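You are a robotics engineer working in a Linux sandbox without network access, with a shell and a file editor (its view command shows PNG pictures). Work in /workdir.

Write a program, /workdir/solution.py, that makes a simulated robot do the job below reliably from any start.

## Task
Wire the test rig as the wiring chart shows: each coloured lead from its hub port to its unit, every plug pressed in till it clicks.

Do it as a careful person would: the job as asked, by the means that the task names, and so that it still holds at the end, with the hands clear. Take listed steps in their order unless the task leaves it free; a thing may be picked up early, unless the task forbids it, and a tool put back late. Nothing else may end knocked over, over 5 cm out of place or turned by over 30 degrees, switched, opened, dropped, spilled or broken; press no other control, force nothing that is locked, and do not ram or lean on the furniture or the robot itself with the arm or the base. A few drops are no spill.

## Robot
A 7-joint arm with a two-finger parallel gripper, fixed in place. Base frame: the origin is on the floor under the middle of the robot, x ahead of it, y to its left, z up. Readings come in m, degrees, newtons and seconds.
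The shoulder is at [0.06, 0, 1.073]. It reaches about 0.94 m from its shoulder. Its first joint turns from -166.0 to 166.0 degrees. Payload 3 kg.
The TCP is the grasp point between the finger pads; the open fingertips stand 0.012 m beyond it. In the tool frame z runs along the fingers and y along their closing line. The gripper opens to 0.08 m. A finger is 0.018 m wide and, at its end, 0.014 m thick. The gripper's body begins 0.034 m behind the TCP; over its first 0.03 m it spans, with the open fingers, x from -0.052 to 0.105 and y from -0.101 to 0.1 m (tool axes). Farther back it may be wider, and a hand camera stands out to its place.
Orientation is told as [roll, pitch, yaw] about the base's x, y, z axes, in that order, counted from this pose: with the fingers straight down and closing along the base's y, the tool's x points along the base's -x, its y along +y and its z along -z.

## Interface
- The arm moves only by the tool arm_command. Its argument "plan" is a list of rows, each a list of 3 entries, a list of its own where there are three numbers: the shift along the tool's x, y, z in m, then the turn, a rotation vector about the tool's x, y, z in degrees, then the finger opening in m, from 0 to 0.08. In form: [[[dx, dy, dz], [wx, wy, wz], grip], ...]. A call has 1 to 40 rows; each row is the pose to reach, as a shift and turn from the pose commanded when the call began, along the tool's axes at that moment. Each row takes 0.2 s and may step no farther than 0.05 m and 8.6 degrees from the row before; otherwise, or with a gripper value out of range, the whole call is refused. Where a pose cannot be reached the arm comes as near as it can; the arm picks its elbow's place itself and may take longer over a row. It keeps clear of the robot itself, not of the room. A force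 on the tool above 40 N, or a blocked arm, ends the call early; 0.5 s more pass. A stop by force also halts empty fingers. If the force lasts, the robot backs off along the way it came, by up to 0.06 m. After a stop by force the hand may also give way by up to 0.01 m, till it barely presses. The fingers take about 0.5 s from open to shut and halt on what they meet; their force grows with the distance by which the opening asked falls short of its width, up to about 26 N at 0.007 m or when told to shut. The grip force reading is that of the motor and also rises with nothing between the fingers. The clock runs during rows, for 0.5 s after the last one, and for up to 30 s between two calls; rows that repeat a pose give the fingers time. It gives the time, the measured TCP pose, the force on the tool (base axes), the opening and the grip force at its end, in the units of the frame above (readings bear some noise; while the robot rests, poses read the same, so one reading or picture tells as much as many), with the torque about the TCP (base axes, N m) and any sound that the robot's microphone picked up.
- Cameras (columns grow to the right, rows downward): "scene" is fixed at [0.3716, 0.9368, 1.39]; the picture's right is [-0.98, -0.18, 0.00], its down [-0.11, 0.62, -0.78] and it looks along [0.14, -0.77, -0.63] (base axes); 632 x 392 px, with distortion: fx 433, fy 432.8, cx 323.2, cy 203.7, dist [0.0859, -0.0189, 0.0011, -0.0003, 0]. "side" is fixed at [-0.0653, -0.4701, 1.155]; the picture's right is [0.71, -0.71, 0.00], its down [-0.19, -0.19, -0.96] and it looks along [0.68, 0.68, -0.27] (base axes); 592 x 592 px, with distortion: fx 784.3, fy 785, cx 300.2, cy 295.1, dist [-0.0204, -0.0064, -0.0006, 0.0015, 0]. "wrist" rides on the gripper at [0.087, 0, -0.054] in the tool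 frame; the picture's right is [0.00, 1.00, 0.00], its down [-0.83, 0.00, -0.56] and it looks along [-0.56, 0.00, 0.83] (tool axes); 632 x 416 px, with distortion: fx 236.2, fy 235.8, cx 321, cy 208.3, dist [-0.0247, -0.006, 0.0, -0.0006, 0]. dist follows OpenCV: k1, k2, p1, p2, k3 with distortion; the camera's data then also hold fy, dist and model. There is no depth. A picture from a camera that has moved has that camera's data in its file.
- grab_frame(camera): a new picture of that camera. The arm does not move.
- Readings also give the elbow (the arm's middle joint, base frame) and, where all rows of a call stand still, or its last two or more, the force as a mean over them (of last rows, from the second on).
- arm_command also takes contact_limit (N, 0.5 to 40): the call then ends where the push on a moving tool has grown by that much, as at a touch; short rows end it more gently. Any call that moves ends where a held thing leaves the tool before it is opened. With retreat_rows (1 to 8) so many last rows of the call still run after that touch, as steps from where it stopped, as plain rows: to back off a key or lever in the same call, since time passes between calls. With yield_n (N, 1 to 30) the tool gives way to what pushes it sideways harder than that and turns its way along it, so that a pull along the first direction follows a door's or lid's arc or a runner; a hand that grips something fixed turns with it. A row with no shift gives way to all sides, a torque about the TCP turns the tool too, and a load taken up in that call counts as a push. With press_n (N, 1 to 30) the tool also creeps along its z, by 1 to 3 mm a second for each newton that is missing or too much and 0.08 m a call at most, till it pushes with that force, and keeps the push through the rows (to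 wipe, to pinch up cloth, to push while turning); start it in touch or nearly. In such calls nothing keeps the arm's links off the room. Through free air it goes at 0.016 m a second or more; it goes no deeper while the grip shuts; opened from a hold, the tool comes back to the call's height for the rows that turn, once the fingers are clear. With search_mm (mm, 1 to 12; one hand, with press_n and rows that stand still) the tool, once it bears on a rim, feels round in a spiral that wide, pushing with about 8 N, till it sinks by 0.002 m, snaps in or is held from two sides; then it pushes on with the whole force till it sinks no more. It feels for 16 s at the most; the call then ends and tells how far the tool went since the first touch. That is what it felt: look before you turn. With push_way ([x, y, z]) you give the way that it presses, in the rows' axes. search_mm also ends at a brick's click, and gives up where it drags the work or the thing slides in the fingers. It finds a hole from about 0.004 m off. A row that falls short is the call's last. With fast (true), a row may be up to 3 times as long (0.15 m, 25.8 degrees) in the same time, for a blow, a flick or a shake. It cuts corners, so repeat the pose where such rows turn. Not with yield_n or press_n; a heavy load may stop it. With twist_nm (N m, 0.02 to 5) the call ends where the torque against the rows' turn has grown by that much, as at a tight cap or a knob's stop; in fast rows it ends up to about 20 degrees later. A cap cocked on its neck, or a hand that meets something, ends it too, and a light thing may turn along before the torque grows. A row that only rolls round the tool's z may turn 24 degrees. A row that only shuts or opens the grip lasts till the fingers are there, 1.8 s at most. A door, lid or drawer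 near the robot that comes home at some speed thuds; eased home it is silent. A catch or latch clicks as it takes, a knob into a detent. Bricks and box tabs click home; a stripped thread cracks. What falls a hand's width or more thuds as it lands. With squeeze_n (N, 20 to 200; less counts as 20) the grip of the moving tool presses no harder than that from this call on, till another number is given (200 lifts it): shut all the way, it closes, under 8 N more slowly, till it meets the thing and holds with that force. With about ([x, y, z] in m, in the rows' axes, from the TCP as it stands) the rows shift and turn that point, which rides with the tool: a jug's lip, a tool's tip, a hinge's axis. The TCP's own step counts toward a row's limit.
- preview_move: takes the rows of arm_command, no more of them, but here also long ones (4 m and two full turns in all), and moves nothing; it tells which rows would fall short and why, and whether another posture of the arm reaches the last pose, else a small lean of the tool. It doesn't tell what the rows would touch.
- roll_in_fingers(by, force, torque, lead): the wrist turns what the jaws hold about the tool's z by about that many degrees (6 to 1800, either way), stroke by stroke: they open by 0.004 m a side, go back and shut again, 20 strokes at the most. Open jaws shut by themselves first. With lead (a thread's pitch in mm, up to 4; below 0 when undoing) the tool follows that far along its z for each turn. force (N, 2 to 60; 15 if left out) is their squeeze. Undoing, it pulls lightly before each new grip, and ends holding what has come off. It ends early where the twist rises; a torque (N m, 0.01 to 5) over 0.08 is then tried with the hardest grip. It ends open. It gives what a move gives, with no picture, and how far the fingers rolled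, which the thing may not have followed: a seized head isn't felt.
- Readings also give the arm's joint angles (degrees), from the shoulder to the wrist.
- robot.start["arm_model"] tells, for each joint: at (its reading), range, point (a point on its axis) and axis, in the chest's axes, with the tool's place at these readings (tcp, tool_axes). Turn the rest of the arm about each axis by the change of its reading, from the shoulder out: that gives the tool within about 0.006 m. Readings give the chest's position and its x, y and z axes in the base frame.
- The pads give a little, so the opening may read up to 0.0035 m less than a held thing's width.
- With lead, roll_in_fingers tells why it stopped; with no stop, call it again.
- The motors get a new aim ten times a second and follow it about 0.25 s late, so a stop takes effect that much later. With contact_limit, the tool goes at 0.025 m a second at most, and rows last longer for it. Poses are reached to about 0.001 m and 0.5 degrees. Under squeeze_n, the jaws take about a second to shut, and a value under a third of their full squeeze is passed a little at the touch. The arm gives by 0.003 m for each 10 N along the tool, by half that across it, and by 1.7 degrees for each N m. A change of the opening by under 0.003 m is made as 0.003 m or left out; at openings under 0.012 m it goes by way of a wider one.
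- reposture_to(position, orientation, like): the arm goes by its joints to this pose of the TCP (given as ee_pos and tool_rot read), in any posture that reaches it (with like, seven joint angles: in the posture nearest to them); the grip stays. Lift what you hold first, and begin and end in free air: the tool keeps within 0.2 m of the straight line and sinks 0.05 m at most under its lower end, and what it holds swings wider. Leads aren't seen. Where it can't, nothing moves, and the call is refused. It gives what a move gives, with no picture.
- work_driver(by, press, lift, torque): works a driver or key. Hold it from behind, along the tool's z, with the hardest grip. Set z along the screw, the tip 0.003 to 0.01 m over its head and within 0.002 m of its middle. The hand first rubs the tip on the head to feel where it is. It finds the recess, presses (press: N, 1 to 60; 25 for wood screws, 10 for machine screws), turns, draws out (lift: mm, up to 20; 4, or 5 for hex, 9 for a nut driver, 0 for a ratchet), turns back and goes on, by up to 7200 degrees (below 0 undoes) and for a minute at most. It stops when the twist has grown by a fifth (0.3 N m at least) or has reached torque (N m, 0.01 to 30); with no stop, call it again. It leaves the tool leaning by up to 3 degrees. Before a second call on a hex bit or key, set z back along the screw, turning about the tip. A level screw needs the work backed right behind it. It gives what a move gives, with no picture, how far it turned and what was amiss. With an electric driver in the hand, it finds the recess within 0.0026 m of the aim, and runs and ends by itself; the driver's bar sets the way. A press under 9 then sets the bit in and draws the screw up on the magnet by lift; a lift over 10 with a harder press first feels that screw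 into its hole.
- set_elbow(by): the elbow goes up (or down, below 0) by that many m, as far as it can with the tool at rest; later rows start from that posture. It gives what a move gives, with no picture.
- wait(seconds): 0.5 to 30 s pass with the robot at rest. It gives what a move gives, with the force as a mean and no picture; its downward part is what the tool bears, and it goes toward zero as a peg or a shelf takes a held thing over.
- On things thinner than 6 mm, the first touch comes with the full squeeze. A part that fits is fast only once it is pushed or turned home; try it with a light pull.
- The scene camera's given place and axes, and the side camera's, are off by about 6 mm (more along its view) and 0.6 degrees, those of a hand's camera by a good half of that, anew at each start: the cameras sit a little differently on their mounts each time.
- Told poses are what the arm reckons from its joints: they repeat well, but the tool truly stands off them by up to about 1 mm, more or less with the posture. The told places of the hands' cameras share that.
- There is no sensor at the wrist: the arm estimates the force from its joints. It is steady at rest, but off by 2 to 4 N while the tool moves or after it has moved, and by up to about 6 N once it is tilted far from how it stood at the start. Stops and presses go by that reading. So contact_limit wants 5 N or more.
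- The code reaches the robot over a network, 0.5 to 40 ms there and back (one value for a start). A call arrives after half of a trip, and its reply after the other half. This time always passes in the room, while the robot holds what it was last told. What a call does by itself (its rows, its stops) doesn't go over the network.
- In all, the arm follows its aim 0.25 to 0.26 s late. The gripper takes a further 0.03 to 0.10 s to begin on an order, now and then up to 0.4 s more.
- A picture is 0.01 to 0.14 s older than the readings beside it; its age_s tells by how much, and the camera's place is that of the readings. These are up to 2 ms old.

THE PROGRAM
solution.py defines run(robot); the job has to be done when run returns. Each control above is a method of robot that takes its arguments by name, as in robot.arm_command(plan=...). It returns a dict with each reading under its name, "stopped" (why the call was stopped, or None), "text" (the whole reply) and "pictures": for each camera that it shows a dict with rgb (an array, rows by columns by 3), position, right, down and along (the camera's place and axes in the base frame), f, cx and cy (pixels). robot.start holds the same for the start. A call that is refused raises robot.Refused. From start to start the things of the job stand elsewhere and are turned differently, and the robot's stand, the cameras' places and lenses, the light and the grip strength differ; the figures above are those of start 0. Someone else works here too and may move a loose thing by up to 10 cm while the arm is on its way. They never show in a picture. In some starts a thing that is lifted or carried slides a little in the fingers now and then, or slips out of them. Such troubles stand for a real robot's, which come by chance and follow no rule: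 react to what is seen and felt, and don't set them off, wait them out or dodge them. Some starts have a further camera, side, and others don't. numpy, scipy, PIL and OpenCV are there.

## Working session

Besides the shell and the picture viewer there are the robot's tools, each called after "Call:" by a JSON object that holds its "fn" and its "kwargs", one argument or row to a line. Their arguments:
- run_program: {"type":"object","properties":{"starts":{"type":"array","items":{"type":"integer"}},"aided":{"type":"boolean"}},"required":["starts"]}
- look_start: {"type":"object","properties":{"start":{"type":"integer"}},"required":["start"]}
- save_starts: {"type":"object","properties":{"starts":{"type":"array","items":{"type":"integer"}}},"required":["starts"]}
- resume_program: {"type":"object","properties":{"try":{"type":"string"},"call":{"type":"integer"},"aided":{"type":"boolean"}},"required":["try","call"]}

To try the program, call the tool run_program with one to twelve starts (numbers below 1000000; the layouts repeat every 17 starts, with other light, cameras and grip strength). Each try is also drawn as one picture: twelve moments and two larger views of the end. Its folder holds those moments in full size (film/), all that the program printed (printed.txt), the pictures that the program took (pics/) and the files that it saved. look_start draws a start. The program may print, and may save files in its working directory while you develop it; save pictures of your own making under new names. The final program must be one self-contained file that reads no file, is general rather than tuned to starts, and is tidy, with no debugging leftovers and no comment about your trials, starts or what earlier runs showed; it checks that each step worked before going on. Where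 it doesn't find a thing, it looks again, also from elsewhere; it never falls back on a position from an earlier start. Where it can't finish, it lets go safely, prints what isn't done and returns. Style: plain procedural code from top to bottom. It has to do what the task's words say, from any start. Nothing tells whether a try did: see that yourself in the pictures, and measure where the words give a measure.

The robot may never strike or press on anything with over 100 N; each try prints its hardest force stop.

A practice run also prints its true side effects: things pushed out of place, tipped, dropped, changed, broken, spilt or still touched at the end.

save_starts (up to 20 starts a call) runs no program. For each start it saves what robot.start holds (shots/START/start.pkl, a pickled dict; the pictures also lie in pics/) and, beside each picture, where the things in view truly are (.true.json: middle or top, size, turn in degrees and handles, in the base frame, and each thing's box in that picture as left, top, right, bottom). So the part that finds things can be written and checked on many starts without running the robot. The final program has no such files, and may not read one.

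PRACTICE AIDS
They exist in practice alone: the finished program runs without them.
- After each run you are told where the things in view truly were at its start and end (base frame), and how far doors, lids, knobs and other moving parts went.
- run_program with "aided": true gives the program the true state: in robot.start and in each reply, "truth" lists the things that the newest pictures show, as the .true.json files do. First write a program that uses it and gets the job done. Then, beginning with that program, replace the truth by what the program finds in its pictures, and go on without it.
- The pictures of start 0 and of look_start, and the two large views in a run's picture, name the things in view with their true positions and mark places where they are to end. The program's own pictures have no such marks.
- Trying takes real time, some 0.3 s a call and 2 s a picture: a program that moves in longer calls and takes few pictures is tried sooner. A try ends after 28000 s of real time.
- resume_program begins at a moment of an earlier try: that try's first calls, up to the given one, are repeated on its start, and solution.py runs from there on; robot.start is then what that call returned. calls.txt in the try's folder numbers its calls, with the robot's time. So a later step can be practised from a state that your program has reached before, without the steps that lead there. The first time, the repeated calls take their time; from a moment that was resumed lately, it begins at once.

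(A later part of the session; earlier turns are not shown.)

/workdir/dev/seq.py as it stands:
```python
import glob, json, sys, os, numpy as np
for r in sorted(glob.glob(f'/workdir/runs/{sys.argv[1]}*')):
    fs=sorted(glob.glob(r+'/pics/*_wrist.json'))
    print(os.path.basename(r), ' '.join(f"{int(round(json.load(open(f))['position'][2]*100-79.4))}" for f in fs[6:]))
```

```bash
cd /workdir && cmp solution.py v/final_047.py && echo same && wc -l solution.py && python3 -m py_compile solution.py && grep -nE "open\(|imwrite|truth|pickle|\.save\(|np\.load" solution.py; ls runs | tail -20; python3 dev/seq.py 047; python3 dev/seq.py 048
```

```text
same
1509 solution.py
045_start506
045_start507
046_start505
047_start60010
047_start60011
047_start60012
047_start60013
047_start60014
047_start60015
047_start60016
047_start60017
047_start60018
047_start60019
047_start60020
047_start60021
048_start60022
048_start60023
048_start60024
048_start60025
048_start60026
047_start60010 33 19 19 11 18 6 19 19 8 19 6 33 19 19 11 18 6 19 19 8 19 6 33 19 19 11 18 6 19 19 8 19 6 33 19 19 11 19 6 19 19 9 19 19 8 19 6 33 19 19 11 18 6 19 19 8 19 6 22 22
047_start60011 27 33 19 19 10 18 6 19 19 9 19 19 8 19 5 33 19 19 10 18 6 19 19 9 19 6 33 19 19 10 18 6 19 19 8 18 5 33 19 19 11 18 6 19 19 7 19 19 7 19 6 33 19 19 11 18 6 19 19 6 18 6 22 22
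047_start60012 20 27 33 19 19 10 18 6 19 19 8 19 5 33 19 19 11 18 6 19 19 8 19 6 33 19 19 10 18 6 19 19 10 19 6 6 33 19 19 11 18 6 19 19 8 19 19 9 19 6 33 19 19 11 18 6 19 19 9 19 6 22 22
047_start60013 33 19 19 11 18 6 19 19 7 19 19 8 19 6 33 19 19 11 18 6 19 19 7 19 6 33 19 19 10 18 6 19 19 8 19 6 33 19 19 11 18 6 19 19 6 19 6 33 19 19 11 18 6 19 19 8 19 6 22 22
047_start60014 33 19 19 11 18 6 19 19 9 19 19 8 19 6 33 19 19 11 19 6 19 19 11 19 6 33 19 19 11 18 6 19 19 8 19 6 33 19 19 11 18 6 19 19 9 19 19 9 19 6 33 19 19 11 19 19 18 19 11 18 6 19 19 8 19 6 22 22
047_start60015 33 19 19 11 18 6 19 19 7 19 19 7 19 19 6 19 19 7 19 19 9 19 6 6 33 19 19 11 18 6 19 19 8 19 6 33 19 19 11 18 6 19 19 8 19 6 33 19 19 11 18 6 19 19 9 19 6 33 19 19 11 18 6 19 19 8 19 6 22 22
047_start60016 33 19 19 11 18 6 19 19 8 19 19 8 19 6 33 19 19 11 19 6 19 19 8 19 6 33 19 19 11 18 6 19 19 7 19 6 33 19 19 11 18 6 19 19 7 19 6 33 19 19 11 19 6 19 19 8 19 6 22 22
047_start60017 33 19 19 10 18 6 6 19 19 9 19 19 7 19 6 33 19 19 11 18 6 19 19 9 19 19 9 19 6 33 19 19 10 18 6 19 19 9 19 6 33 19 19 11 18 6 19 19 8 19 6 33 19 19 11 18 6 19 19 6 19 6 22 22
047_start60018 33 19 19 11 18 6 19 19 9 19 19 8 19 6 33 19 19 11 18 6 19 19 8 19 6 33 19 19 11 18 6 19 19 8 19 6 33 19 19 11 18 6 19 19 10 19 19 7 19 6 33 19 19 11 18 6 19 19 33 19 19 19 19 33 19 19 19 19 33 19 19 19 19 33 19 19 19 19 33 19 19 7 19 6 22 22
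047_start60019 33 19 19 11 18 6 19 19 9 19 19 8 19 6 33 19 19 11 18 6 19 19 19 19 19 19 10 19 6 33 19 19 11 18 6 19 19 9 19 6 6 33 19 19 11 18 6 19 19 9 19 19 7 19 19 8 19 6 33 19 19 11 18 6 19 19 33 19 19 19 19 33 19 19 19 19 33 19 19 19 19 6 19 6 22 22
047_start60020 33 19 19 11 18 6 19 19 8 19 19 8 19 6 33 19 19 11 19 6 19 19 7 19 6 33 19 19 10 19 6 19 19 9 19 6 33 19 19 11 18 6 19 19 10 19 19 7 19 6 33 19 19 11 18 6 19 19 6 19 6 22 22
047_start60021 33 19 19 11 18 6 19 19 8 19 19 9 19 19 8 19 6 33 19 19 11 18 6 19 19 8 19 6 33 19 19 11 18 6 19 19 9 19 6 5 33 19 19 11 19 6 19 19 9 19 19 9 19 19 7 19 6 33 19 19 11 19 6 19 19 6 19 6 22 22
048_start60022 33 19 19 11 18 6 19 19 9 19 19 8 19 5 33 19 19 11 19 6 19 19 10 19 19 9 19 6 33 19 19 11 18 6 19 19 8 19 6 33 19 19 11 18 6 19 19 9 19 19 8 19 6 33 19 19 11 18 6 19 19 8 19 6 22 22
048_start60023 33 19 19 10 18 6 19 19 6 19 6 33 19 19 10 18 6 19 19 9 19 6 33 19 19 10 18 6 19 19 9 19 6 33 19 19 11 18 6 19 19 7 18 6 33 19 19 11 18 6 19 19 6 19 6 22 22
048_start60024 33 19 19 11 18 6 19 19 8 19 19 8 19 6 33 19 19 11 18 6 19 19 9 19 6 33 19 19 11 18 6 19 19 9 19 6 33 19 19 11 18 6 19 19 7 19 6 33 19 19 11 18 6 19 19 6 19 6 22 22
048_start60025 33 19 19 11 18 6 19 19 8 19 6 6 33 19 19 11 18 6 19 19 9 19 6 33 19 19 10 18 6 19 19 8 19 6 33 19 19 11 18 6 19 19 9 19 19 8 19 6 33 19 19 11 19 6 19 19 7 19 6 22 22
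048_start60026 33 19 19 10 18 6 19 19 9 19 6 33 19 19 11 18 6 19 19 8 19 19 9 19 6 33 19 19 11 18 6 19 19 9 19 6 6 33 19 19 11 18 6 19 19 10 19 6 33 19 19 11 18 6 19 19 8 19 6 22 22
```

View /workdir/runs/048_start60026/film.png

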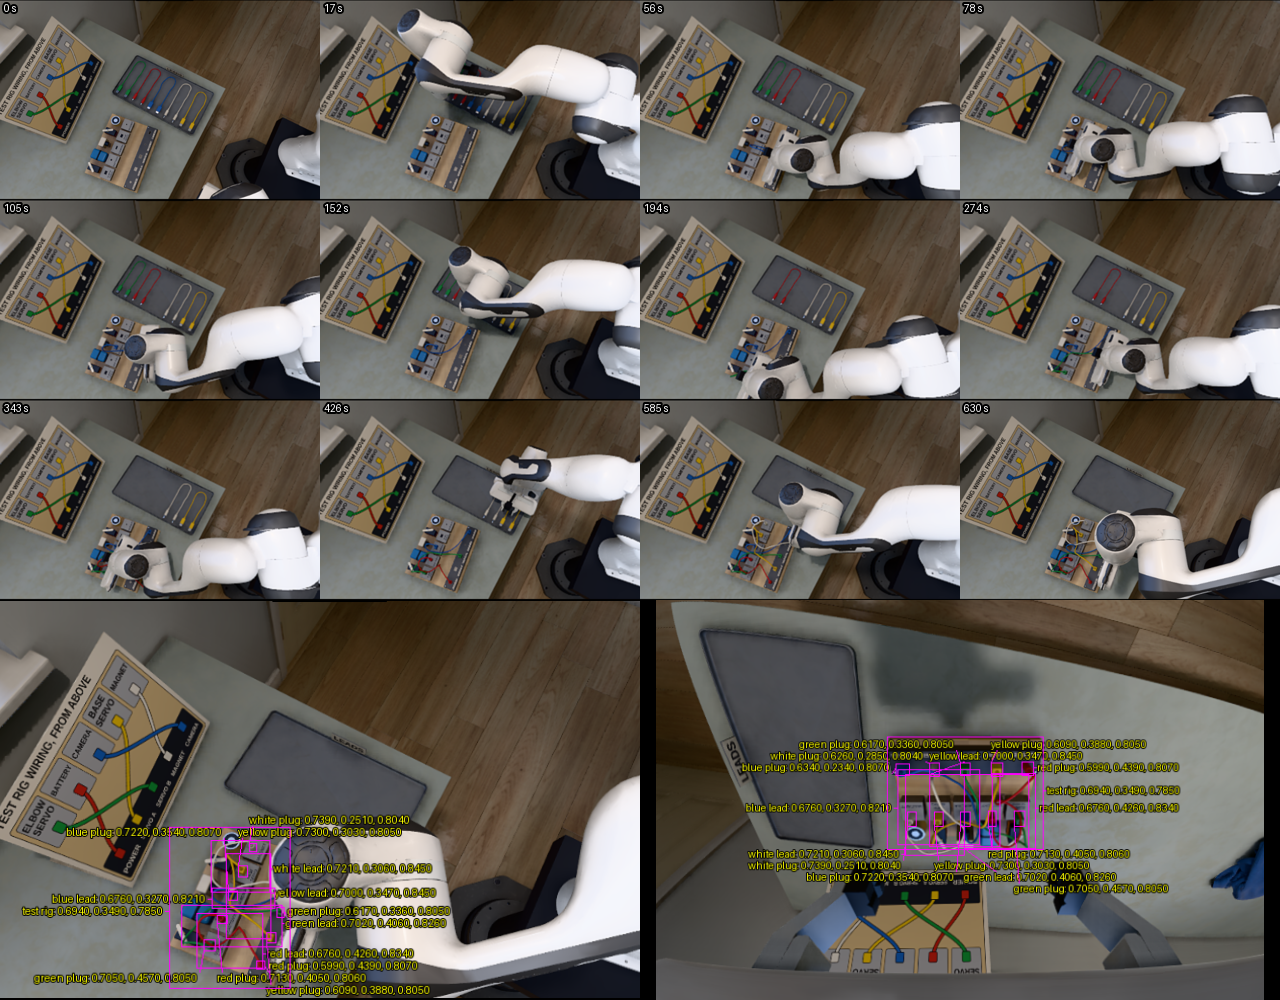

